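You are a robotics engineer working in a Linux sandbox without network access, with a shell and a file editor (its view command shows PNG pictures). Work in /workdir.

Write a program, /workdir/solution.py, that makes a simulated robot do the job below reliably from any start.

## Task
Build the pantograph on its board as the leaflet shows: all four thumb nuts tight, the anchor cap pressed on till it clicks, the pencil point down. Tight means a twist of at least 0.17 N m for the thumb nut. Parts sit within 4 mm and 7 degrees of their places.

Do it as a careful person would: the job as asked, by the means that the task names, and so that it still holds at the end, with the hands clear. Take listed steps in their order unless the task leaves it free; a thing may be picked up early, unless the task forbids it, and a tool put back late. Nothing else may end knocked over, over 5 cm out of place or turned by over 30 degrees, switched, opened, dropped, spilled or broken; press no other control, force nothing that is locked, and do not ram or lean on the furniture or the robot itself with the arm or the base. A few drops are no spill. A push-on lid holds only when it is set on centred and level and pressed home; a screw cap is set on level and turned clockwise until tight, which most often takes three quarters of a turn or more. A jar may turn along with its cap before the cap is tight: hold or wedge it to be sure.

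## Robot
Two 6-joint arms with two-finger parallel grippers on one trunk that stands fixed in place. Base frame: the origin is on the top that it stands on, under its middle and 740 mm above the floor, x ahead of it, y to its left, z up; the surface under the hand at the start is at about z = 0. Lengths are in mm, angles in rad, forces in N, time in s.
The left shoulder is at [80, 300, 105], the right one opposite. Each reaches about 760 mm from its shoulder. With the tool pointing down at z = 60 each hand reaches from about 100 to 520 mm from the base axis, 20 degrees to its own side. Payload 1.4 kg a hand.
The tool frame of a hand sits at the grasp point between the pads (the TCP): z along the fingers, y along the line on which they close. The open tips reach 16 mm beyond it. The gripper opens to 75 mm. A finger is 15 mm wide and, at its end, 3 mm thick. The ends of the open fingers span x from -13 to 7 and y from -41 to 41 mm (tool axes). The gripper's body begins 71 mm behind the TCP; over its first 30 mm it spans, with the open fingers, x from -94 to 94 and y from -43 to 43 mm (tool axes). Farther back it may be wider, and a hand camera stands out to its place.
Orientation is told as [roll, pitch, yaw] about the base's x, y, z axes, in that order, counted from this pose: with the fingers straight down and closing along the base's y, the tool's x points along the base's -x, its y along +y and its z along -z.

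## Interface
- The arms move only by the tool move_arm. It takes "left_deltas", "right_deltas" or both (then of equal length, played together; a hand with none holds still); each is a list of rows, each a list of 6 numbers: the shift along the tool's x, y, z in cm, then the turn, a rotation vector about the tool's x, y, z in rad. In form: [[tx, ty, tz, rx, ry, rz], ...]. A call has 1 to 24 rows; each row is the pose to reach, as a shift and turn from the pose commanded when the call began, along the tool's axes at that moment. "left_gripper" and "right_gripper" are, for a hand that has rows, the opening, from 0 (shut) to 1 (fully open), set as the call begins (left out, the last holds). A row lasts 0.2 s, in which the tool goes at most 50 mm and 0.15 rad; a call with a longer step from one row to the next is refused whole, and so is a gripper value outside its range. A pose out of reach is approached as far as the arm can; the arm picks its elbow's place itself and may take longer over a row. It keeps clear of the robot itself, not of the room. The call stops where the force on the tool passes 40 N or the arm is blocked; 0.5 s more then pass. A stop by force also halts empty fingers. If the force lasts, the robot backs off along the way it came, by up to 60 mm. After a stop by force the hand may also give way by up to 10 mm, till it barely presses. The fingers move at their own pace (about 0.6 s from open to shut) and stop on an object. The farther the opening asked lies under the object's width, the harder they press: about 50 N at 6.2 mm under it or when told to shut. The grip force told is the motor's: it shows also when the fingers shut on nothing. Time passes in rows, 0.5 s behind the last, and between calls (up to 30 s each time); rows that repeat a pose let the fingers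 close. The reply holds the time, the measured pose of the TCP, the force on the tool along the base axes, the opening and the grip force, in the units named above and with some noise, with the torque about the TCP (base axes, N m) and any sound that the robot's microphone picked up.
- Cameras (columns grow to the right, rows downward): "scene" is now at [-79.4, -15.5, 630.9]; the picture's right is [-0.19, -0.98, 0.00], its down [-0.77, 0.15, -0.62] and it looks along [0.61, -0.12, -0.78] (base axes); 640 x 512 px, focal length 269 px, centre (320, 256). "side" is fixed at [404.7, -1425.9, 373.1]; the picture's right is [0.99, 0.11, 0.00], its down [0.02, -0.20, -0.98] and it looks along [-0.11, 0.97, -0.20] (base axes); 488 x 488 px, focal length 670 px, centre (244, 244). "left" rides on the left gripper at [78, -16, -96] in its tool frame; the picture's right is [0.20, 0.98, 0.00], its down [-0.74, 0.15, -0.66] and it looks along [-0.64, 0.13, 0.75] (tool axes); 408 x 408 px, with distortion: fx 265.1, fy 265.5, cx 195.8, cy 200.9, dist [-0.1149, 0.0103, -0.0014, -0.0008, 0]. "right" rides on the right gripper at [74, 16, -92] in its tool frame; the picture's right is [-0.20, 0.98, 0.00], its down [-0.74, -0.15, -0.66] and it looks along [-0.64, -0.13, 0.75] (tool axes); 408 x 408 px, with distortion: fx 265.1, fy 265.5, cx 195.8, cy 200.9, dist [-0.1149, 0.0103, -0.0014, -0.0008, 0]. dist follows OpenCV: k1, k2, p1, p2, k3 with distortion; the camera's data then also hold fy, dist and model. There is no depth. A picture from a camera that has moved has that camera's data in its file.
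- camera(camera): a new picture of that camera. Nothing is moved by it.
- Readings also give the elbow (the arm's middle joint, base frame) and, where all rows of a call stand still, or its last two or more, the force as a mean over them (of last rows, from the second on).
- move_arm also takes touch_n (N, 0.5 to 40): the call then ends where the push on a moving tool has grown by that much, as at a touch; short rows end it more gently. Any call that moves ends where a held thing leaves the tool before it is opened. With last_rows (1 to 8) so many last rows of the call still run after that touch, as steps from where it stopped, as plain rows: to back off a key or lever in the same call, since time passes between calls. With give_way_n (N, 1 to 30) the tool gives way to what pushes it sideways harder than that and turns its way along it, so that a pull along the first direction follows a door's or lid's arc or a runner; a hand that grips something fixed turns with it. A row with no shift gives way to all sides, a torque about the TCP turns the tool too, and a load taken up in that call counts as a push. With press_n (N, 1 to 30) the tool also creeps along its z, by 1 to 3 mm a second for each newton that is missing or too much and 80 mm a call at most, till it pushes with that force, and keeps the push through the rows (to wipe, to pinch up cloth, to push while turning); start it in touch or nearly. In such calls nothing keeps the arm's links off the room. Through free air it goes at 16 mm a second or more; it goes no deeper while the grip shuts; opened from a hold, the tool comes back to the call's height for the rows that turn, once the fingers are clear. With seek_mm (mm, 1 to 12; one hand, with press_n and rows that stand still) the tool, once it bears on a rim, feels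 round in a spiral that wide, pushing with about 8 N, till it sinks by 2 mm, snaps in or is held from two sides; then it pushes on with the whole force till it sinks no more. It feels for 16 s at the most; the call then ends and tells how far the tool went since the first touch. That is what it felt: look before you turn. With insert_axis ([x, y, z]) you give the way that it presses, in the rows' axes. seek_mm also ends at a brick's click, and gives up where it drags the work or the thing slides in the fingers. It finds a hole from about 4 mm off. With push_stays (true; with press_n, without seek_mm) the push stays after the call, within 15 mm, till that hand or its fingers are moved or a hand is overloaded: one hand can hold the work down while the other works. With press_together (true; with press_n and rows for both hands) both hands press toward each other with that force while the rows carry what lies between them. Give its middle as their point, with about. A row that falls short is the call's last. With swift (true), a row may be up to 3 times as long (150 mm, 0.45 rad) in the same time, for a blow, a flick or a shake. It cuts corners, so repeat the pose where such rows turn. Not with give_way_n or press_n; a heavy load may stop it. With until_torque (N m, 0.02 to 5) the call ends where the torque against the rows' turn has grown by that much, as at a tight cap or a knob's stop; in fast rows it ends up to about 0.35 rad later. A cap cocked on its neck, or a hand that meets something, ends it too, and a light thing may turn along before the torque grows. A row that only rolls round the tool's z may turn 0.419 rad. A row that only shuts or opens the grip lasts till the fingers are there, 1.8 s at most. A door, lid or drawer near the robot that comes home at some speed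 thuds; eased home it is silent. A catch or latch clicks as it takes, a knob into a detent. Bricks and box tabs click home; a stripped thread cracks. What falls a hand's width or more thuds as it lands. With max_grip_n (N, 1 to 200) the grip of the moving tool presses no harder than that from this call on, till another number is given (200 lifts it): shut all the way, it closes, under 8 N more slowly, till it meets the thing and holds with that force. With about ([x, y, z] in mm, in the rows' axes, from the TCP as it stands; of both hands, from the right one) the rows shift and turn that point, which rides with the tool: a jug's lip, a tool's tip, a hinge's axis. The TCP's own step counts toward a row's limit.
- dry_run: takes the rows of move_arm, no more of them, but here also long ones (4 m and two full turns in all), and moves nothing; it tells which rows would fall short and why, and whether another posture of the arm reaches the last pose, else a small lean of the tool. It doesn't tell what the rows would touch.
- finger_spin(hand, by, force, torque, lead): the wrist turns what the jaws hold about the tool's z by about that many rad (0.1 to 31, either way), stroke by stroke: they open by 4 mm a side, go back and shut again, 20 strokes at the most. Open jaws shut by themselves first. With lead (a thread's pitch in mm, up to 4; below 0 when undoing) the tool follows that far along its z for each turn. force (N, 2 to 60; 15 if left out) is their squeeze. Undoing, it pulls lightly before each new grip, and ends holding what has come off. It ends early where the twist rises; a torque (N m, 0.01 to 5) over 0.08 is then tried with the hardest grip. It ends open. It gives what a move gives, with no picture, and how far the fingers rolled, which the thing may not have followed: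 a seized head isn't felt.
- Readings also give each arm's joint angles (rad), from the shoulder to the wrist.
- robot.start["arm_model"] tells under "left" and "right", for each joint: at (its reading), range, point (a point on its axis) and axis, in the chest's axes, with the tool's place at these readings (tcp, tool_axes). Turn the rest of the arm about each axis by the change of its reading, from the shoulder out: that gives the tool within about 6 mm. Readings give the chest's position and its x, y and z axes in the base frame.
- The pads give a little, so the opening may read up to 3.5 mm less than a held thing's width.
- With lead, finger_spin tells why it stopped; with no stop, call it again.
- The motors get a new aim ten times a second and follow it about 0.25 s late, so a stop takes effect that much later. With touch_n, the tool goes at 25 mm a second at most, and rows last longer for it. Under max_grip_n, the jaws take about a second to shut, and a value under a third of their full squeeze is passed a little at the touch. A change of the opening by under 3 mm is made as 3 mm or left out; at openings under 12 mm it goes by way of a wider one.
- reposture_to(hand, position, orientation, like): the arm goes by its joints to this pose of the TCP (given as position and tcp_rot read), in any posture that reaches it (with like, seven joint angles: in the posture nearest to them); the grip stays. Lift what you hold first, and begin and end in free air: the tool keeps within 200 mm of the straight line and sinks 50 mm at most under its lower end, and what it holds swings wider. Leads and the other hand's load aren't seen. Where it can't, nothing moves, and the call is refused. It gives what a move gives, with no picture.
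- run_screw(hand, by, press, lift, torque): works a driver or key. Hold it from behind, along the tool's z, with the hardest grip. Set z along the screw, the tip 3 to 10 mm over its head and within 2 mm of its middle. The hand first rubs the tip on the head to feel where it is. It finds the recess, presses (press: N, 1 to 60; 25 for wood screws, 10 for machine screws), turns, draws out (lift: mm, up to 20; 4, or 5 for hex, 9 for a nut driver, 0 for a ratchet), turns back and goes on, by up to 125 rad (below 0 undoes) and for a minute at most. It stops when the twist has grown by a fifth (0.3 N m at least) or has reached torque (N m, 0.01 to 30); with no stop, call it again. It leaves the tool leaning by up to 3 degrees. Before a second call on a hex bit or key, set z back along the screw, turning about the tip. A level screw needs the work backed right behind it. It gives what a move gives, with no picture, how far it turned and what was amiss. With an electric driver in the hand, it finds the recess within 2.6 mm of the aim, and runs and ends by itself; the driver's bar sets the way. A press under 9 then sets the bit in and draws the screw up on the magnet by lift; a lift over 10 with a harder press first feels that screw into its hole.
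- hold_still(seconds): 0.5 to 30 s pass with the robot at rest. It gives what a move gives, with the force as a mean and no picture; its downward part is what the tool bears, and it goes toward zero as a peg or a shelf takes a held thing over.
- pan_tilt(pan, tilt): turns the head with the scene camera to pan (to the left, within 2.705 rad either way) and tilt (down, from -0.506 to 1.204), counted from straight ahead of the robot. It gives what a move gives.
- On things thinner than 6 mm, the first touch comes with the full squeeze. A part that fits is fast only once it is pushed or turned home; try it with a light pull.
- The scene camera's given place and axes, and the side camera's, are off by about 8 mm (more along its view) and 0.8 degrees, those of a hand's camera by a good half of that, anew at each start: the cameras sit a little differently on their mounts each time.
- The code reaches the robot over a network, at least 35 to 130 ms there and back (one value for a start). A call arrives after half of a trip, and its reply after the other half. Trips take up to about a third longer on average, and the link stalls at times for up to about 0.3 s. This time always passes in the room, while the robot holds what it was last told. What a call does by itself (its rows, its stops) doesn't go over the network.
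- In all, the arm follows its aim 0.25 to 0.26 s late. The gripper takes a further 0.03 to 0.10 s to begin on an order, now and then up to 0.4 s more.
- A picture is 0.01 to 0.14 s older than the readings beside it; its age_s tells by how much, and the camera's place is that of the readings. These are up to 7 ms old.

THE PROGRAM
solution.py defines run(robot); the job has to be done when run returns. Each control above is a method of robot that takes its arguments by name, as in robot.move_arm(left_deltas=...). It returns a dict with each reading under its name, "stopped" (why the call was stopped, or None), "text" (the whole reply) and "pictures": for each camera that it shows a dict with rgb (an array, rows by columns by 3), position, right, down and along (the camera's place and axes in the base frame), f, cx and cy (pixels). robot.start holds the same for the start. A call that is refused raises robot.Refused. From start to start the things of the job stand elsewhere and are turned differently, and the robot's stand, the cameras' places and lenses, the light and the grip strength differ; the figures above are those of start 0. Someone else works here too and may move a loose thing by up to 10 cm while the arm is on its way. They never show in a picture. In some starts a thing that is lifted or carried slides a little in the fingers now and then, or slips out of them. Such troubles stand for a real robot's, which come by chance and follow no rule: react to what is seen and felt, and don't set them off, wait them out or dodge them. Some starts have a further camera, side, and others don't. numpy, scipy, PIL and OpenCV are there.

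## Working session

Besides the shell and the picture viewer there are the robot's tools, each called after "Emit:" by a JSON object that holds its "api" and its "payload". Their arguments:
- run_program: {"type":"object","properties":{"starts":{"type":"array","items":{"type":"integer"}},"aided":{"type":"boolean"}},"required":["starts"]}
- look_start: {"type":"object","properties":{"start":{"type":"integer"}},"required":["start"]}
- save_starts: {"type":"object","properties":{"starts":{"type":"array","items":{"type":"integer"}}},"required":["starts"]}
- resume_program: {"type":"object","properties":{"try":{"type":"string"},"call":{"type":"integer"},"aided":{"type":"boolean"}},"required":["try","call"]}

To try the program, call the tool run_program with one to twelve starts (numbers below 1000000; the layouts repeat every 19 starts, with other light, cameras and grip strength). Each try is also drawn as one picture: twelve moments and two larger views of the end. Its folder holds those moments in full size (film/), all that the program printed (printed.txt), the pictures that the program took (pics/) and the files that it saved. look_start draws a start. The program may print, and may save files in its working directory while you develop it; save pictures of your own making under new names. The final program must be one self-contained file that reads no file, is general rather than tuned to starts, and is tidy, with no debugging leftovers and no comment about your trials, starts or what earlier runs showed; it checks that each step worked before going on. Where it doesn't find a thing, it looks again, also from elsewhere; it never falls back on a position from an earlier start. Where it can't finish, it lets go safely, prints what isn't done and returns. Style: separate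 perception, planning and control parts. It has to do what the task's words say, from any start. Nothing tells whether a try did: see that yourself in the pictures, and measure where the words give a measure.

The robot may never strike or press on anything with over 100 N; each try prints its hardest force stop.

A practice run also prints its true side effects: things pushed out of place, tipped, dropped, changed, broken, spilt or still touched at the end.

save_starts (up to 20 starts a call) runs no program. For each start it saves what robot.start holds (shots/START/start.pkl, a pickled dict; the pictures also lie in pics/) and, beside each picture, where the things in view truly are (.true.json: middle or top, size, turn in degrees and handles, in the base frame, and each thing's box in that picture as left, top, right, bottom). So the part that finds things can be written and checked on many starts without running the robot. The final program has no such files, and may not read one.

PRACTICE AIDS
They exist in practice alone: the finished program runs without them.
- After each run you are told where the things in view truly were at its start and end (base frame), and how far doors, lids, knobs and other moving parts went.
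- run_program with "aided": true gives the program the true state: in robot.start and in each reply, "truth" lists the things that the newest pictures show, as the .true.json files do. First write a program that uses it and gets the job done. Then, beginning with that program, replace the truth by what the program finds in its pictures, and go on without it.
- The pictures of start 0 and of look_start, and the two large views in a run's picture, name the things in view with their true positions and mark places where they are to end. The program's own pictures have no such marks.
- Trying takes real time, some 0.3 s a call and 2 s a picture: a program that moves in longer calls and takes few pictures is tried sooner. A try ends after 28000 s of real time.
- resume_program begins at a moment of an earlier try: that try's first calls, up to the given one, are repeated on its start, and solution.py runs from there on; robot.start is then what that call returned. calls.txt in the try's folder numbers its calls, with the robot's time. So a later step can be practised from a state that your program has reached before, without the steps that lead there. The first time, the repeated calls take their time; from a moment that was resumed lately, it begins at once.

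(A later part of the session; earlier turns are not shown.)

Emit:
{"api": "run_program", "payload": {"starts": [1000,411,402,421,413,432,400,401,414,1011,1008,430], "aided": true}}

```text
start 1000: the program ran to its end; ended at 2754 s after 1452 calls; force stops 0; side effects: none; picture: runs/054_start1000/film.png
truly, at the start (base frame, mm): pantograph board middle [346.0, -67.0, 23.0], turned -90.0 degrees; pivot middle [356.0, -306.0, 34.0], turned -94.0 degrees; pivot middle [280.0, -520.0, 21.0], turned -69.0 degrees; pivot middle [348.0, -418.0, 34.0], turned -94.0 degrees; tracer pivot middle [345.0, -474.0, 34.0], turned -94.0 degrees; plain long bar middle [427.0, 270.0, 30.0], turned -80.0 degrees; socket bar middle [372.0, 261.0, 37.0], turned -80.0 degrees; short bar middle [317.0, 251.0, 30.0], turned -80.0 degrees; short bar middle [262.0, 242.0, 30.0], turned -80.0 degrees; thick pencil middle [419.0, -423.0, 44.0], turned -94.0 degrees; thumb nut middle [233.0, -303.0, 12.0], turned -92.0 degrees; thumb nut middle [457.0, -513.0, 11.0], turned -68.0 degrees; thumb nut middle [250.0, -414.0, 25.0], turned 46.0 degrees; thumb nut middle [296.0, -475.0, 25.0], turned -70.0 degrees; anchor cap middle [394.0, -347.0, 27.0], turned 99.0 degrees; bar board middle [344.0, 256.0, 13.0], turned -80.0 degrees
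truly, at the end (base frame, mm): pantograph board middle [346.0, -67.0, 23.0], turned -90.0 degrees; pivot middle [352.0, -134.0, 32.0], turned -96.0 degrees; pivot middle [351.0, 0.0, 32.0], turned -35.0 degrees; pivot middle [418.0, -67.0, 32.0], turned -96.0 degrees; tracer pivot middle [284.0, -68.0, 32.0], turned -34.0 degrees; plain long bar middle [350.0, 0.0, 33.0], turned -44.0 degrees; socket bar middle [351.0, -134.0, 48.0], turned -135.0 degrees; short bar middle [318.0, -101.0, 33.0], turned -45.0 degrees; short bar middle [317.0, -34.0, 41.0], turned -135.0 degrees; thick pencil middle [285.0, -201.0, 60.0], turned -47.0 degrees; thumb nut middle [284.0, -68.0, 52.0], turned -15.0 degrees; thumb nut middle [352.0, -134.0, 52.0], turned 15.0 degrees; thumb nut middle [418.0, -67.0, 52.0], turned 159.0 degrees; thumb nut middle [351.0, 0.0, 52.0], turned 84.0 degrees; anchor cap middle [283.0, 67.0, 46.0], turned -126.0 degrees; blue drape middle [365.0, 513.0, 18.0], its own corners [[331.0, 526.0, 1.0], [266.0, 453.0, 19.0], [424.0, 501.0, 1.0], [385.0, 597.0, 1.0]], 28% lying open
CONFIRM ++ ++ ++ ++ ++ ++ ++ ++ ++ ++

start 411: the program ran to its end; ended at 2727 s after 1397 calls; force stops 0; side effects: none; picture: runs/054_start411/film.png
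truly, at the start (base frame, mm): pantograph board middle [346.0, -67.0, 23.0], turned -90.0 degrees; pivot middle [356.0, -306.0, 34.0], turned -94.0 degrees; pivot middle [280.0, -520.0, 21.0], turned -69.0 degrees; pivot middle [348.0, -418.0, 34.0], turned -94.0 degrees; tracer pivot middle [345.0, -474.0, 34.0], turned -94.0 degrees; plain long bar middle [427.0, 270.0, 30.0], turned -80.0 degrees; socket bar middle [372.0, 261.0, 37.0], turned -80.0 degrees; short bar middle [317.0, 251.0, 30.0], turned -80.0 degrees; short bar middle [262.0, 242.0, 30.0], turned -80.0 degrees; thick pencil middle [419.0, -423.0, 44.0], turned -94.0 degrees; thumb nut middle [233.0, -303.0, 12.0], turned -92.0 degrees; thumb nut middle [457.0, -513.0, 11.0], turned -68.0 degrees; thumb nut middle [250.0, -414.0, 25.0], turned 46.0 degrees; thumb nut middle [296.0, -475.0, 25.0], turned -70.0 degrees; anchor cap middle [394.0, -347.0, 27.0], turned 99.0 degrees; bar board middle [344.0, 256.0, 13.0], turned -80.0 degrees
truly, at the end (base frame, mm): pantograph board middle [346.0, -67.0, 23.0], turned -90.0 degrees; pivot middle [419.0, -67.0, 32.0], turned -155.0 degrees; pivot middle [351.0, 0.0, 32.0], turned -35.0 degrees; pivot middle [352.0, -134.0, 32.0], turned -34.0 degrees; tracer pivot middle [284.0, -68.0, 32.0], turned -36.0 degrees; plain long bar middle [351.0, 0.0, 33.0], turned -44.0 degrees; socket bar middle [352.0, -134.0, 48.0], turned -135.0 degrees; short bar middle [317.0, -34.0, 41.0], turned -134.0 degrees; short bar middle [318.0, -101.0, 33.0], turned -45.0 degrees; thick pencil middle [285.0, -201.0, 60.0], turned -93.0 degrees; thumb nut middle [352.0, -134.0, 52.0], turned 59.0 degrees; thumb nut middle [284.0, -68.0, 52.0], turned 55.0 degrees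; thumb nut middle [419.0, -67.0, 52.0], turned 156.0 degrees; thumb nut middle [351.0, 0.0, 52.0], turned 84.0 degrees; anchor cap middle [283.0, 67.0, 46.0], turned -143.0 degrees; blue drape middle [365.0, 513.0, 18.0], its own corners [[331.0, 526.0, 1.0], [266.0, 453.0, 19.0], [424.0, 501.0, 1.0], [385.0, 597.0, 1.0]], 28% lying open
Trying again: the right arm has fallen short.
CONFIRM ++ ++ ++ ++ ++ ++ ++ ++ ++ ++

start 402: the program ran to its end; ended at 2570 s after 1275 calls; force stops 0; side effects: none; picture: runs/054_start402/film.png
truly, at the start (base frame, mm): pantograph board middle [280.0, 183.0, 23.0], turned -87.0 degrees; pivot middle [304.0, -69.0, 34.0], turned -96.0 degrees; pivot middle [409.0, -215.0, 21.0], turned 145.0 degrees; pivot middle [293.0, -180.0, 34.0], turned -96.0 degrees; tracer pivot middle [287.0, -236.0, 34.0], turned -96.0 degrees; plain long bar middle [369.0, 540.0, 30.0], turned -87.0 degrees; socket bar middle [313.0, 537.0, 37.0], turned -87.0 degrees; short bar middle [257.0, 533.0, 30.0], turned -87.0 degrees; short bar middle [202.0, 530.0, 30.0], turned -87.0 degrees; thick pencil middle [363.0, -188.0, 44.0], turned -96.0 degrees; thumb nut middle [238.0, -41.0, 25.0], turned 129.0 degrees; thumb nut middle [253.0, -167.0, 25.0], turned -90.0 degrees; thumb nut middle [349.0, -274.0, 25.0], turned -152.0 degrees; thumb nut middle [202.0, -273.0, 11.0], turned 179.0 degrees; anchor cap middle [250.0, -281.0, 9.0], turned 56.0 degrees; leaflet middle [546.0, 186.0, 133.0], turned -86.0 degrees
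truly, at the end (base frame, mm): pantograph board middle [280.0, 183.0, 23.0], turned -87.0 degrees; pivot middle [288.0, 116.0, 32.0], turned 26.0 degrees; pivot middle [352.0, 186.0, 32.0], turned -153.0 degrees; pivot middle [282.0, 250.0, 32.0], turned 147.0 degrees; tracer pivot middle [218.0, 180.0, 32.0], turned 146.0 degrees; plain long bar middle [282.0, 250.0, 33.0], turned 138.0 degrees; socket bar middle [288.0, 116.0, 48.0], turned -132.0 degrees; short bar middle [253.0, 148.0, 33.0], turned 138.0 degrees; short bar middle [250.0, 215.0, 41.0], turned -132.0 degrees; thick pencil middle [225.0, 47.0, 60.0], turned -60.0 degrees; thumb nut middle [352.0, 186.0, 52.0], turned -136.0 degrees; thumb nut middle [282.0, 250.0, 52.0], turned 124.0 degrees; thumb nut middle [288.0, 116.0, 52.0], turned -68.0 degrees; thumb nut middle [218.0, 180.0, 52.0], turned 20.0 degrees; anchor cap middle [211.0, 314.0, 46.0], turned -102.0 degrees; bar board middle [285.0, 535.0, 13.0], turned -87.0 degrees
CONFIRM ++ ++ ++ ++ ++ ++ ++ ++ ++ ++

start 421: the program ran to its end; ended at 2511 s after 1212 calls; force stops 0; side effects: none; picture: runs/054_start421/film.png
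truly, at the start (base frame, mm): pantograph board middle [280.0, 183.0, 23.0], turned -87.0 degrees; pivot middle [304.0, -69.0, 34.0], turned -96.0 degrees; pivot middle [409.0, -215.0, 21.0], turned 145.0 degrees; pivot middle [293.0, -180.0, 34.0], turned -96.0 degrees; tracer pivot middle [287.0, -236.0, 34.0], turned -96.0 degrees; plain long bar middle [369.0, 540.0, 30.0], turned -87.0 degrees; socket bar middle [313.0, 537.0, 37.0], turned -87.0 degrees; short bar middle [257.0, 533.0, 30.0], turned -87.0 degrees; short bar middle [202.0, 530.0, 30.0], turned -87.0 degrees; thick pencil middle [363.0, -188.0, 44.0], turned -96.0 degrees; thumb nut middle [238.0, -41.0, 25.0], turned 129.0 degrees; thumb nut middle [253.0, -167.0, 25.0], turned -90.0 degrees; thumb nut middle [349.0, -274.0, 25.0], turned -152.0 degrees; thumb nut middle [202.0, -273.0, 11.0], turned 179.0 degrees; anchor cap middle [250.0, -281.0, 9.0], turned 56.0 degrees; leaflet middle [546.0, 186.0, 133.0], turned -86.0 degrees
truly, at the end (base frame, mm): pantograph board middle [280.0, 183.0, 23.0], turned -87.0 degrees; pivot middle [352.0, 186.0, 32.0], turned 26.0 degrees; pivot middle [288.0, 116.0, 32.0], turned 87.0 degrees; pivot middle [282.0, 250.0, 32.0], turned 27.0 degrees; tracer pivot middle [218.0, 180.0, 32.0], turned 147.0 degrees; plain long bar middle [282.0, 250.0, 33.0], turned 138.0 degrees; socket bar middle [288.0, 116.0, 48.0], turned -132.0 degrees; short bar middle [253.0, 148.0, 33.0], turned 137.0 degrees; short bar middle [250.0, 215.0, 41.0], turned -132.0 degrees; thick pencil middle [224.0, 47.0, 60.0], turned -30.0 degrees; thumb nut middle [352.0, 186.0, 52.0], turned -131.0 degrees; thumb nut middle [282.0, 250.0, 52.0], turned 129.0 degrees;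 thumb nut middle [288.0, 116.0, 52.0], turned -71.0 degrees; thumb nut middle [218.0, 180.0, 52.0], turned 13.0 degrees; anchor cap middle [211.0, 314.0, 46.0], turned -116.0 degrees; bar board middle [285.0, 535.0, 13.0], turned -87.0 degrees
CONFIRM ++ ++ ++ ++ ++ ++ ++ ++ ++ ++

start 413: the program ran to its end; ended at 2765 s after 1411 calls; force stops 0; side effects: none; picture: runs/054_start413/film.png
truly, at the start (base frame, mm): pantograph board middle [301.0, 25.0, 23.0], turned -93.0 degrees; pivot middle [316.0, -200.0, 34.0], turned -87.0 degrees; pivot middle [450.0, -350.0, 21.0], turned -38.0 degrees; pivot middle [267.0, -420.0, 21.0], turned -161.0 degrees; tracer pivot middle [387.0, -414.0, 21.0], turned 17.0 degrees; plain long bar middle [378.0, 371.0, 30.0], turned -87.0 degrees; socket bar middle [322.0, 369.0, 37.0], turned -87.0 degrees; short bar middle [266.0, 366.0, 30.0], turned -87.0 degrees; short bar middle [210.0, 364.0, 30.0], turned -87.0 degrees; thick pencil middle [391.0, -309.0, 44.0], turned -87.0 degrees; thumb nut middle [194.0, -201.0, 12.0], turned -87.0 degrees; thumb nut middle [201.0, -397.0, 11.0], turned -45.0 degrees; thumb nut middle [256.0, -277.0, 25.0], turned 25.0 degrees; thumb nut middle [382.0, -266.0, 25.0], turned -88.0 degrees; anchor cap middle [345.0, -365.0, 27.0], turned 112.0 degrees; pivot board middle [315.0, -284.0, 20.0], turned -87.0 degrees
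truly, at the end (base frame, mm): pantograph board middle [301.0, 25.0, 23.0], turned -93.0 degrees; pivot middle [373.0, 22.0, 32.0], turned -159.0 degrees; pivot middle [303.0, -42.0, 32.0], turned 21.0 degrees; pivot middle [309.0, 92.0, 32.0], turned 21.0 degrees; tracer pivot middle [239.0, 28.0, 32.0], turned 81.0 degrees; plain long bar middle [309.0, 92.0, 33.0], turned 132.0 degrees; socket bar middle [303.0, -42.0, 48.0], turned -138.0 degrees; short bar middle [271.0, -7.0, 33.0], turned 132.0 degrees; short bar middle [274.0, 60.0, 41.0], turned 42.0 degrees; thick pencil middle [233.0, -105.0, 60.0], turned -37.0 degrees; thumb nut middle [239.0, 28.0, 52.0], turned -79.0 degrees; thumb nut middle [373.0, 22.0, 52.0], turned 128.0 degrees; thumb nut middle [309.0, 92.0, 52.0], turned 152.0 degrees; thumb nut middle [303.0, -42.0, 52.0], turned -50.0 degrees; anchor cap middle [245.0, 163.0, 46.0], turned -116.0 degrees; blue drape middle [315.0, 613.0, 18.0], its own corners [[281.0, 626.0, 1.0], [216.0, 553.0, 19.0], [374.0, 601.0, 1.0], [335.0, 697.0, 1.0]], 28% lying open
CONFIRM ++ ++ ++ ++ ++ ++ ++ ++ ++ ++

start 432: the program ran to its end; ended at 2853 s after 1449 calls; force stops 0; side effects: none; picture: runs/054_start432/film.png
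truly, at the start (base frame, mm): pantograph board middle [301.0, 25.0, 23.0], turned -93.0 degrees; pivot middle [316.0, -200.0, 34.0], turned -87.0 degrees; pivot middle [450.0, -350.0, 21.0], turned -38.0 degrees; pivot middle [267.0, -420.0, 21.0], turned -161.0 degrees; tracer pivot middle [387.0, -414.0, 21.0], turned 17.0 degrees; plain long bar middle [378.0, 371.0, 30.0], turned -87.0 degrees; socket bar middle [322.0, 369.0, 37.0], turned -87.0 degrees; short bar middle [266.0, 366.0, 30.0], turned -87.0 degrees; short bar middle [210.0, 364.0, 30.0], turned -87.0 degrees; thick pencil middle [391.0, -309.0, 44.0], turned -87.0 degrees; thumb nut middle [194.0, -201.0, 12.0], turned -87.0 degrees; thumb nut middle [201.0, -397.0, 11.0], turned -45.0 degrees; thumb nut middle [256.0, -277.0, 25.0], turned 25.0 degrees; thumb nut middle [382.0, -266.0, 25.0], turned -88.0 degrees; anchor cap middle [345.0, -365.0, 27.0], turned 112.0 degrees; pivot board middle [315.0, -284.0, 20.0], turned -87.0 degrees
truly, at the end (base frame, mm): pantograph board middle [301.0, 25.0, 23.0], turned -93.0 degrees; pivot middle [373.0, 22.0, 32.0], turned -159.0 degrees; pivot middle [303.0, -42.0, 32.0], turned 21.0 degrees; pivot middle [309.0, 92.0, 32.0], turned 22.0 degrees; tracer pivot middle [239.0, 28.0, 32.0], turned 82.0 degrees; plain long bar middle [309.0, 92.0, 33.0], turned 133.0 degrees; socket bar middle [303.0, -42.0, 48.0], turned -138.0 degrees; short bar middle [271.0, -7.0, 33.0], turned 133.0 degrees; short bar middle [274.0, 60.0, 41.0], turned 43.0 degrees; thick pencil middle [234.0, -105.0, 60.0], turned -64.0 degrees; thumb nut middle [239.0, 28.0, 52.0], turned -39.0 degrees; thumb nut middle [309.0, 92.0, 52.0], turned 109.0 degrees; thumb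 nut middle [303.0, -42.0, 52.0], turned 127.0 degrees; thumb nut middle [373.0, 22.0, 52.0], turned -54.0 degrees; anchor cap middle [245.0, 162.0, 46.0], turned -116.0 degrees; blue drape middle [315.0, 613.0, 18.0], its own corners [[281.0, 626.0, 1.0], [216.0, 553.0, 19.0], [374.0, 601.0, 1.0], [335.0, 697.0, 1.0]], 28% lying open
CONFIRM ++ ++ ++ ++ ++ ++ ++ ++ ++ ++

start 400: the program ran to its end; ended at 2593 s after 1319 calls; force stops 0; side effects: none; picture: runs/054_start400/film.png
truly, at the start (base frame, mm): pantograph board middle [308.0, 78.0, 23.0], turned -85.0 degrees; pivot middle [205.0, -164.0, 21.0], turned 120.0 degrees; pivot middle [330.0, -207.0, 34.0], turned -90.0 degrees; pivot middle [449.0, -206.0, 21.0], turned 113.0 degrees; tracer pivot middle [360.0, -371.0, 21.0], turned -146.0 degrees; plain long bar middle [358.0, 426.0, 30.0], turned -81.0 degrees; socket bar middle [303.0, 418.0, 37.0], turned -81.0 degrees; short bar middle [247.0, 409.0, 30.0], turned -81.0 degrees; short bar middle [192.0, 401.0, 30.0], turned -81.0 degrees; thick pencil middle [401.0, -264.0, 44.0], turned -90.0 degrees; thumb nut middle [363.0, -169.0, 25.0], turned -20.0 degrees; thumb nut middle [255.0, -207.0, 25.0], turned -90.0 degrees; thumb nut middle [294.0, -297.0, 25.0], turned 95.0 degrees; thumb nut middle [414.0, -362.0, 12.0], turned -179.0 degrees; anchor cap middle [208.0, -361.0, 9.0], turned -47.0 degrees; bar board middle [275.0, 413.0, 13.0], turned -81.0 degrees
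truly, at the end (base frame, mm): pantograph board middle [308.0, 78.0, 23.0], turned -85.0 degrees; pivot middle [380.0, 84.0, 32.0], turned 149.0 degrees; pivot middle [307.0, 145.0, 32.0], turned 149.0 degrees; tracer pivot middle [246.0, 72.0, 32.0], turned -152.0 degrees; plain long bar middle [307.0, 145.0, 33.0], turned 140.0 degrees; socket bar middle [319.0, 11.0, 48.0], turned -130.0 degrees; short bar middle [283.0, 42.0, 33.0], turned 140.0 degrees; short bar middle [277.0, 109.0, 41.0], turned 50.0 degrees; thick pencil middle [258.0, -61.0, 60.0], turned -42.0 degrees; thumb nut middle [319.0, 11.0, 52.0], turned 81.0 degrees; thumb nut middle [380.0, 84.0, 52.0], turned 3.0 degrees; thumb nut middle [307.0, 145.0, 52.0], turned -164.0 degrees; thumb nut middle [246.0, 72.0, 52.0], turned 74.0 degrees; anchor cap middle [234.0, 206.0, 46.0], turned -50.0 degrees; blue drape middle [315.0, 663.0, 18.0], its own corners [[281.0, 676.0, 1.0], [216.0, 603.0, 19.0], [374.0, 651.0, 1.0], [335.0, 747.0, 1.0]], 28% lying open; bar board middle [275.0, 413.0, 13.0], turned -81.0 degrees
Trying again: the black pivot is no longer where it was.
CONFIRM -+ ++ ++ ++ ++ ++ ++ ++ ++ ++

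start 401: the program ran to its end; ended at 2734 s after 1332 calls; force stops 0; side effects: none; picture: runs/054_start401/film.png
truly, at the start (base frame, mm): pantograph board middle [326.0, 139.0, 23.0], turned -90.0 degrees; pivot middle [307.0, -121.0, 34.0], turned -100.0 degrees; pivot middle [297.0, -177.0, 34.0], turned -100.0 degrees; pivot middle [448.0, -208.0, 21.0], turned 86.0 degrees; tracer pivot middle [450.0, -255.0, 21.0], turned 115.0 degrees; plain long bar middle [408.0, 462.0, 30.0], turned -95.0 degrees; socket bar middle [353.0, 467.0, 37.0], turned -95.0 degrees; short bar middle [297.0, 472.0, 30.0], turned -95.0 degrees; short bar middle [241.0, 476.0, 30.0], turned -95.0 degrees; thick pencil middle [357.0, -245.0, 44.0], turned -100.0 degrees; thumb nut middle [197.0, -93.0, 25.0], turned 173.0 degrees; thumb nut middle [354.0, -142.0, 25.0], turned 137.0 degrees; thumb nut middle [343.0, -349.0, 12.0], turned -10.0 degrees; thumb nut middle [262.0, -283.0, 25.0], turned -56.0 degrees; anchor cap middle [467.0, -181.0, 9.0], turned 51.0 degrees; bar board middle [325.0, 469.0, 13.0], turned -95.0 degrees
truly, at the end (base frame, mm): pantograph board middle [326.0, 140.0, 23.0], turned -90.0 degrees; pivot middle [398.0, 140.0, 32.0], turned -36.0 degrees; pivot middle [331.0, 72.0, 32.0], turned 144.0 degrees; pivot middle [330.0, 207.0, 32.0], turned -156.0 degrees; tracer pivot middle [264.0, 139.0, 32.0], turned 145.0 degrees; plain long bar middle [330.0, 207.0, 33.0], turned 136.0 degrees; socket bar middle [331.0, 72.0, 48.0], turned -135.0 degrees; short bar middle [297.0, 173.0, 41.0], turned -134.0 degrees; short bar middle [298.0, 106.0, 33.0], turned 136.0 degrees; thick pencil middle [265.0, 5.0, 60.0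], turned -31.0 degrees; thumb nut middle [331.0, 72.0, 52.0], turned -69.0 degrees; thumb nut middle [330.0, 207.0, 52.0], turned -13.0 degrees; thumb nut middle [264.0, 139.0, 52.0], turned -127.0 degrees; thumb nut middle [398.0, 140.0, 52.0], turned 145.0 degrees; anchor cap middle [263.0, 273.0, 46.0], turned 86.0 degrees; blue drape middle [315.0, 713.0, 18.0], its own corners [[281.0, 726.0, 1.0], [216.0, 653.0, 19.0], [374.0, 701.0, 1.0], [335.0, 797.0, 1.0]], 28% lying open
CONFIRM ++ ++ ++ ++ ++ ++ ++ ++ ++ ++

start 414: the program ran to its end; ended at 3920 s after 1821 calls; force stops 0; side effects: none; picture: runs/054_start414/film.png
truly, at the start (base frame, mm): pantograph board middle [349.0, 130.0, 23.0], turned -84.0 degrees; pivot middle [373.0, -116.0, 34.0], turned -95.0 degrees; pivot middle [480.0, -240.0, 21.0], turned -56.0 degrees; pivot middle [363.0, -227.0, 34.0], turned -95.0 degrees; tracer pivot middle [358.0, -283.0, 34.0], turned -95.0 degrees; plain long bar middle [437.0, 482.0, 30.0], turned -82.0 degrees; socket bar middle [382.0, 474.0, 37.0], turned -82.0 degrees; short bar middle [326.0, 466.0, 30.0], turned -82.0 degrees; short bar middle [271.0, 458.0, 30.0], turned -82.0 degrees; thick pencil middle [433.0, -234.0, 44.0], turned -95.0 degrees; thumb nut middle [316.0, -88.0, 25.0], turned -144.0 degrees; thumb nut middle [438.0, -147.0, 25.0], turned 53.0 degrees; thumb nut middle [263.0, -227.0, 25.0], turned 149.0 degrees; thumb nut middle [483.0, -195.0, 7.0], turned -114.0 degrees; anchor cap middle [239.0, -320.0, 9.0], turned 167.0 degrees; bar board middle [354.0, 470.0, 13.0], turned -82.0 degrees
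truly, at the end (base frame, mm): pantograph board middle [349.0, 130.0, 23.0], turned -84.0 degrees; pivot middle [421.0, 138.0, 32.0], turned -89.0 degrees; pivot middle [361.0, 64.0, 32.0], turned -31.0 degrees; pivot middle [347.0, 198.0, 32.0], turned 30.0 degrees; tracer pivot middle [287.0, 124.0, 32.0], turned -150.0 degrees; plain long bar middle [348.0, 198.0, 33.0], turned 141.0 degrees; socket bar middle [361.0, 64.0, 48.0], turned -129.0 degrees; short bar middle [318.0, 161.0, 41.0], turned -129.0 degrees; short bar middle [324.0, 94.0, 33.0], turned 141.0 degrees; thick pencil middle [301.0, -9.0, 60.0], turned -40.0 degrees; thumb nut middle [421.0, 138.0, 52.0], turned 75.0 degrees; thumb nut middle [361.0, 64.0, 52.0], turned 72.0 degrees; thumb nut middle [347.0, 198.0, 52.0], turned -42.0 degrees; thumb nut middle [287.0, 124.0, 52.0], turned 44.0 degrees; anchor cap middle [274.0, 258.0, 46.0], turned 62.0 degrees; bar board middle [354.0, 470.0, 13.0], turned -82.0 degrees
Trying again: the black pivot can be neither taken nor moved.
Trying again: the black pivot can be neither taken nor moved.
Trying again: the grip has missed.
Trying again: the black pivot is not found.
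Trying again: the black pivot can be neither taken nor moved.
Trying again: the black pivot can be neither taken nor moved.
Trying again: the black pivot can be neither taken nor moved.
CONFIRM ++ ++ ++ ++ ++ ++ ++ ++ ++ ++

start 1011: the program ran to its end; ended at 2605 s after 1323 calls; force stops 0; side effects: none; picture: runs/054_start1011/film.png
truly, at the start (base frame, mm): pantograph board middle [362.0, 131.0, 23.0], turned -92.0 degrees; pivot middle [380.0, -101.0, 34.0], turned -90.0 degrees; pivot middle [495.0, -199.0, 21.0], turned 45.0 degrees; pivot middle [315.0, -315.0, 21.0], turned 69.0 degrees; tracer pivot middle [267.0, -315.0, 21.0], turned 19.0 degrees; plain long bar middle [407.0, 470.0, 30.0], turned -83.0 degrees; socket bar middle [352.0, 463.0, 37.0], turned -83.0 degrees; short bar middle [296.0, 456.0, 30.0], turned -83.0 degrees; short bar middle [241.0, 450.0, 30.0], turned -83.0 degrees; thick pencil middle [451.0, -214.0, 44.0], turned -90.0 degrees; thumb nut middle [234.0, -99.0, 7.0], turned 142.0 degrees; thumb nut middle [411.0, -317.0, 9.0], turned 160.0 degrees; thumb nut middle [343.0, -190.0, 25.0], turned -70.0 degrees; thumb nut middle [483.0, -149.0, 25.0], turned 76.0 degrees; anchor cap middle [419.0, -248.0, 27.0], turned 1.0 degrees; bar board middle [324.0, 460.0, 13.0], turned -83.0 degrees
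truly, at the end (base frame, mm): pantograph board middle [362.0, 131.0, 23.0], turned -92.0 degrees; pivot middle [434.0, 129.0, 32.0], turned -97.0 degrees; pivot middle [365.0, 64.0, 32.0], turned -98.0 degrees; pivot middle [369.0, 198.0, 32.0], turned -158.0 degrees; tracer pivot middle [300.0, 134.0, 32.0], turned -158.0 degrees; plain long bar middle [369.0, 198.0, 33.0], turned 133.0 degrees; socket bar middle [365.0, 64.0, 48.0], turned -137.0 degrees; short bar middle [333.0, 99.0, 33.0], turned 133.0 degrees; short bar middle [335.0, 166.0, 41.0], turned -137.0 degrees; thick pencil middle [296.0, 0.0, 60.0], turned -50.0 degrees; thumb nut middle [365.0, 64.0, 52.0], turned 157.0 degrees; thumb nut middle [300.0, 134.0, 52.0], turned -35.0 degrees; thumb nut middle [434.0, 129.0, 52.0], turned 13.0 degrees; thumb nut middle [369.0, 198.0, 52.0], turned 149.0 degrees; anchor cap middle [304.0, 268.0, 46.0], turned -134.0 degrees; bar board middle [324.0, 460.0, 13.0], turned -83.0 degrees
CONFIRM ++ ++ ++ ++ ++ ++ ++ ++ ++ ++

start 1008: the program ran to its end; ended at 2947 s after 1490 calls; force stops 0; side effects: none; picture: runs/054_start1008/film.png
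truly, at the start (base frame, mm): pantograph board middle [308.0, 78.0, 23.0], turned -85.0 degrees; pivot middle [205.0, -164.0, 21.0], turned 120.0 degrees; pivot middle [330.0, -207.0, 34.0], turned -90.0 degrees; pivot middle [449.0, -206.0, 21.0], turned 113.0 degrees; tracer pivot middle [360.0, -371.0, 21.0], turned -146.0 degrees; plain long bar middle [358.0, 426.0, 30.0], turned -81.0 degrees; socket bar middle [303.0, 418.0, 37.0], turned -81.0 degrees; short bar middle [247.0, 409.0, 30.0], turned -81.0 degrees; short bar middle [192.0, 401.0, 30.0], turned -81.0 degrees; thick pencil middle [401.0, -264.0, 44.0], turned -90.0 degrees; thumb nut middle [363.0, -169.0, 25.0], turned -20.0 degrees; thumb nut middle [255.0, -207.0, 25.0], turned -90.0 degrees; thumb nut middle [294.0, -297.0, 25.0], turned 95.0 degrees; thumb nut middle [414.0, -362.0, 12.0], turned -179.0 degrees; anchor cap middle [208.0, -361.0, 9.0], turned -47.0 degrees; bar board middle [275.0, 413.0, 13.0], turned -81.0 degrees
truly, at the end (base frame, mm): pantograph board middle [308.0, 78.0, 23.0], turned -85.0 degrees; pivot middle [380.0, 84.0, 32.0], turned 148.0 degrees; pivot middle [319.0, 11.0, 32.0], turned 88.0 degrees; tracer pivot middle [246.0, 72.0, 32.0], turned -152.0 degrees; plain long bar middle [308.0, 145.0, 33.0], turned 140.0 degrees; socket bar middle [319.0, 11.0, 48.0], turned -130.0 degrees; short bar middle [283.0, 42.0, 33.0], turned 141.0 degrees; short bar middle [277.0, 108.0, 41.0], turned 50.0 degrees; thick pencil middle [258.0, -61.0, 60.0], turned -74.0 degrees; thumb nut middle [380.0, 84.0, 52.0], turned 24.0 degrees; thumb nut middle [246.0, 72.0, 52.0], turned -131.0 degrees; thumb nut middle [307.0, 145.0, 52.0], turned 168.0 degrees;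 thumb nut middle [319.0, 11.0, 52.0], turned 31.0 degrees; anchor cap middle [234.0, 206.0, 46.0], turned 91.0 degrees; blue drape middle [315.0, 663.0, 18.0], its own corners [[281.0, 676.0, 1.0], [216.0, 603.0, 19.0], [374.0, 651.0, 1.0], [335.0, 747.0, 1.0]], 28% lying open; bar board middle [275.0, 413.0, 13.0], turned -81.0 degrees
Trying again: the right arm was stopped: stopped in row 9 (right hand): the held thing left the tool; the commanded pose is now the measured one.
CONFIRM ++ ++ ++ ++ ++ ++ ++ ++ ++ ++

start 430: the program ran to its end; ended at 2774 s after 1438 calls; force stops 0; side effects: none; picture: runs/054_start430/film.png
truly, at the start (base frame, mm): pantograph board middle [346.0, -67.0, 23.0], turned -90.0 degrees; pivot middle [356.0, -306.0, 34.0], turned -94.0 degrees; pivot middle [280.0, -520.0, 21.0], turned -69.0 degrees; pivot middle [348.0, -418.0, 34.0], turned -94.0 degrees; tracer pivot middle [345.0, -474.0, 34.0], turned -94.0 degrees; plain long bar middle [427.0, 270.0, 30.0], turned -80.0 degrees; socket bar middle [372.0, 261.0, 37.0], turned -80.0 degrees; short bar middle [317.0, 251.0, 30.0], turned -80.0 degrees; short bar middle [262.0, 242.0, 30.0], turned -80.0 degrees; thick pencil middle [419.0, -423.0, 44.0], turned -94.0 degrees; thumb nut middle [233.0, -303.0, 12.0], turned -92.0 degrees; thumb nut middle [457.0, -513.0, 11.0], turned -68.0 degrees; thumb nut middle [250.0, -414.0, 25.0], turned 46.0 degrees; thumb nut middle [296.0, -475.0, 25.0], turned -70.0 degrees; anchor cap middle [394.0, -347.0, 27.0], turned 99.0 degrees; bar board middle [344.0, 256.0, 13.0], turned -80.0 degrees
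truly, at the end (base frame, mm): pantograph board middle [346.0, -67.0, 23.0], turned -90.0 degrees; pivot middle [351.0, 0.0, 32.0], turned -96.0 degrees; pivot middle [352.0, -134.0, 32.0], turned 24.0 degrees; pivot middle [418.0, -67.0, 32.0], turned -95.0 degrees; tracer pivot middle [284.0, -67.0, 32.0], turned -36.0 degrees; plain long bar middle [351.0, 0.0, 33.0], turned -44.0 degrees; socket bar middle [352.0, -134.0, 48.0], turned -135.0 degrees; short bar middle [318.0, -33.0, 41.0], turned -134.0 degrees; short bar middle [318.0, -101.0, 33.0], turned -45.0 degrees; thick pencil middle [286.0, -202.0, 60.0], turned -65.0 degrees; thumb nut middle [284.0, -67.0, 52.0], turned 55.0 degrees; thumb nut middle [418.0, -67.0, 52.0], turned 24.0 degrees; thumb nut middle [351.0, 0.0, 52.0], turned -173.0 degrees; thumb nut middle [352.0, -134.0, 52.0], turned 143.0 degrees; anchor cap middle [283.0, 67.0, 46.0], turned -142.0 degrees; blue drape middle [365.0, 513.0, 18.0], its own corners [[331.0, 526.0, 1.0], [266.0, 453.0, 19.0], [424.0, 501.0, 1.0], [385.0, 597.0, 1.0]], 28% lying open
CONFIRM ++ ++ ++ ++ ++ ++ ++ ++ ++ ++
```

```bash
cd /workdir; wc -l src/*.py; ls runs | tail -15; cat build.sh
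```

```text
   169 src/a_geometry.py
   228 src/b_shapes.py
   180 src/c_world.py
   262 src/d_tracking.py
   326 src/e_finding.py
   250 src/f_bench.py
   363 src/g_planning.py
   279 src/h_control.py
   458 src/i_skills.py
   210 src/j_job.py
  2725 total
051_start1011
052_start1000
053_start1000
054_start1000
054_start1008
054_start1011
054_start400
054_start401
054_start402
054_start411
054_start413
054_start414
054_start421
054_start430
054_start432
#!/bin/bash
# build.sh [experiment file] : development build with logging; build.sh final : the tidy program
cd /workdir
if [ "$1" = final ]; then cat src/[a-y]_*.py | grep -v '# DEV$' > solution.py
else cat src/[a-y]_*.py dev/hooks.py $1 > solution.py; fi
python -c "import ast;ast.parse(open('/workdir/solution.py').read())" && wc -l solution.py
```

```bash
cd /workdir; cat dev/lg; cat dev/o.py; head -c 6000 runs/054_start414/printed.txt; ls runs/054_start414 | head -30
```

```text
#!/bin/bash
# lg RUN_START t0 t1 [grep -v pattern] [width]
sed 's/np.float64//g; s/array//g; s/  */ /g' /workdir/runs/${1/_/_start}/log.txt | awk -v a=$2 -v b=$3 '$1>=a && $1<=b' | grep -Ev "${4:-zzzz}" | cut -c1-${5:-220}
# o.py RUN call call ... [RUN call ...] : overlays side by side
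import cv2,numpy as np,sys,glob
ims=[];size=int(sys.argv[1]) if sys.argv[1].isdigit() and '_' not in sys.argv[1] else 600
for a in sys.argv[1+sys.argv[1].isdigit():]:
    if '_' in a: run=a if 'start' in a else a.replace('_','_start');continue
    im=cv2.imread(f'/workdir/runs/{run}/o{int(a):04d}.jpg');im=cv2.resize(im,(size,size),interpolation=cv2.INTER_AREA);cv2.putText(im,run+' '+a,(3,15),0,.5,(0,0,255),1);ims.append(im)
c=min(len(ims),1800//size)
while len(ims)%c: ims.append(ims[0]*0)
cv2.imwrite('/workdir/tmp/s.png',np.vstack([np.hstack(ims[k:k+c]) for k in range(0,len(ims),c)]))
Trying again: the black pivot can be neither taken nor moved.
Trying again: the black pivot can be neither taken nor moved.
Trying again: the grip has missed.
Trying again: the black pivot is not found.
Trying again: the black pivot can be neither taken nor moved.
Trying again: the black pivot can be neither taken nor moved.
Trying again: the black pivot can be neither taken nor moved.
CONFIRM ++ ++ ++ ++ ++ ++ ++ ++ ++ ++
calls.txt
film
film.png
log.txt
looks.pkl
moves.pkl
o0008.jpg
o0010.jpg
o0012.jpg
o0014.jpg
o0017.jpg
o0022.jpg
o0024.jpg
o0026.jpg
o0028.jpg
o0030.jpg
o0032.jpg
o0034.jpg
o0035.jpg
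o0039.jpg
o0042.jpg
o0049.jpg
o0051.jpg
o0059.jpg
o0061.jpg
o0063.jpg
o0064.jpg
o0068.jpg
o0071.jpg
o0073.jpg
```

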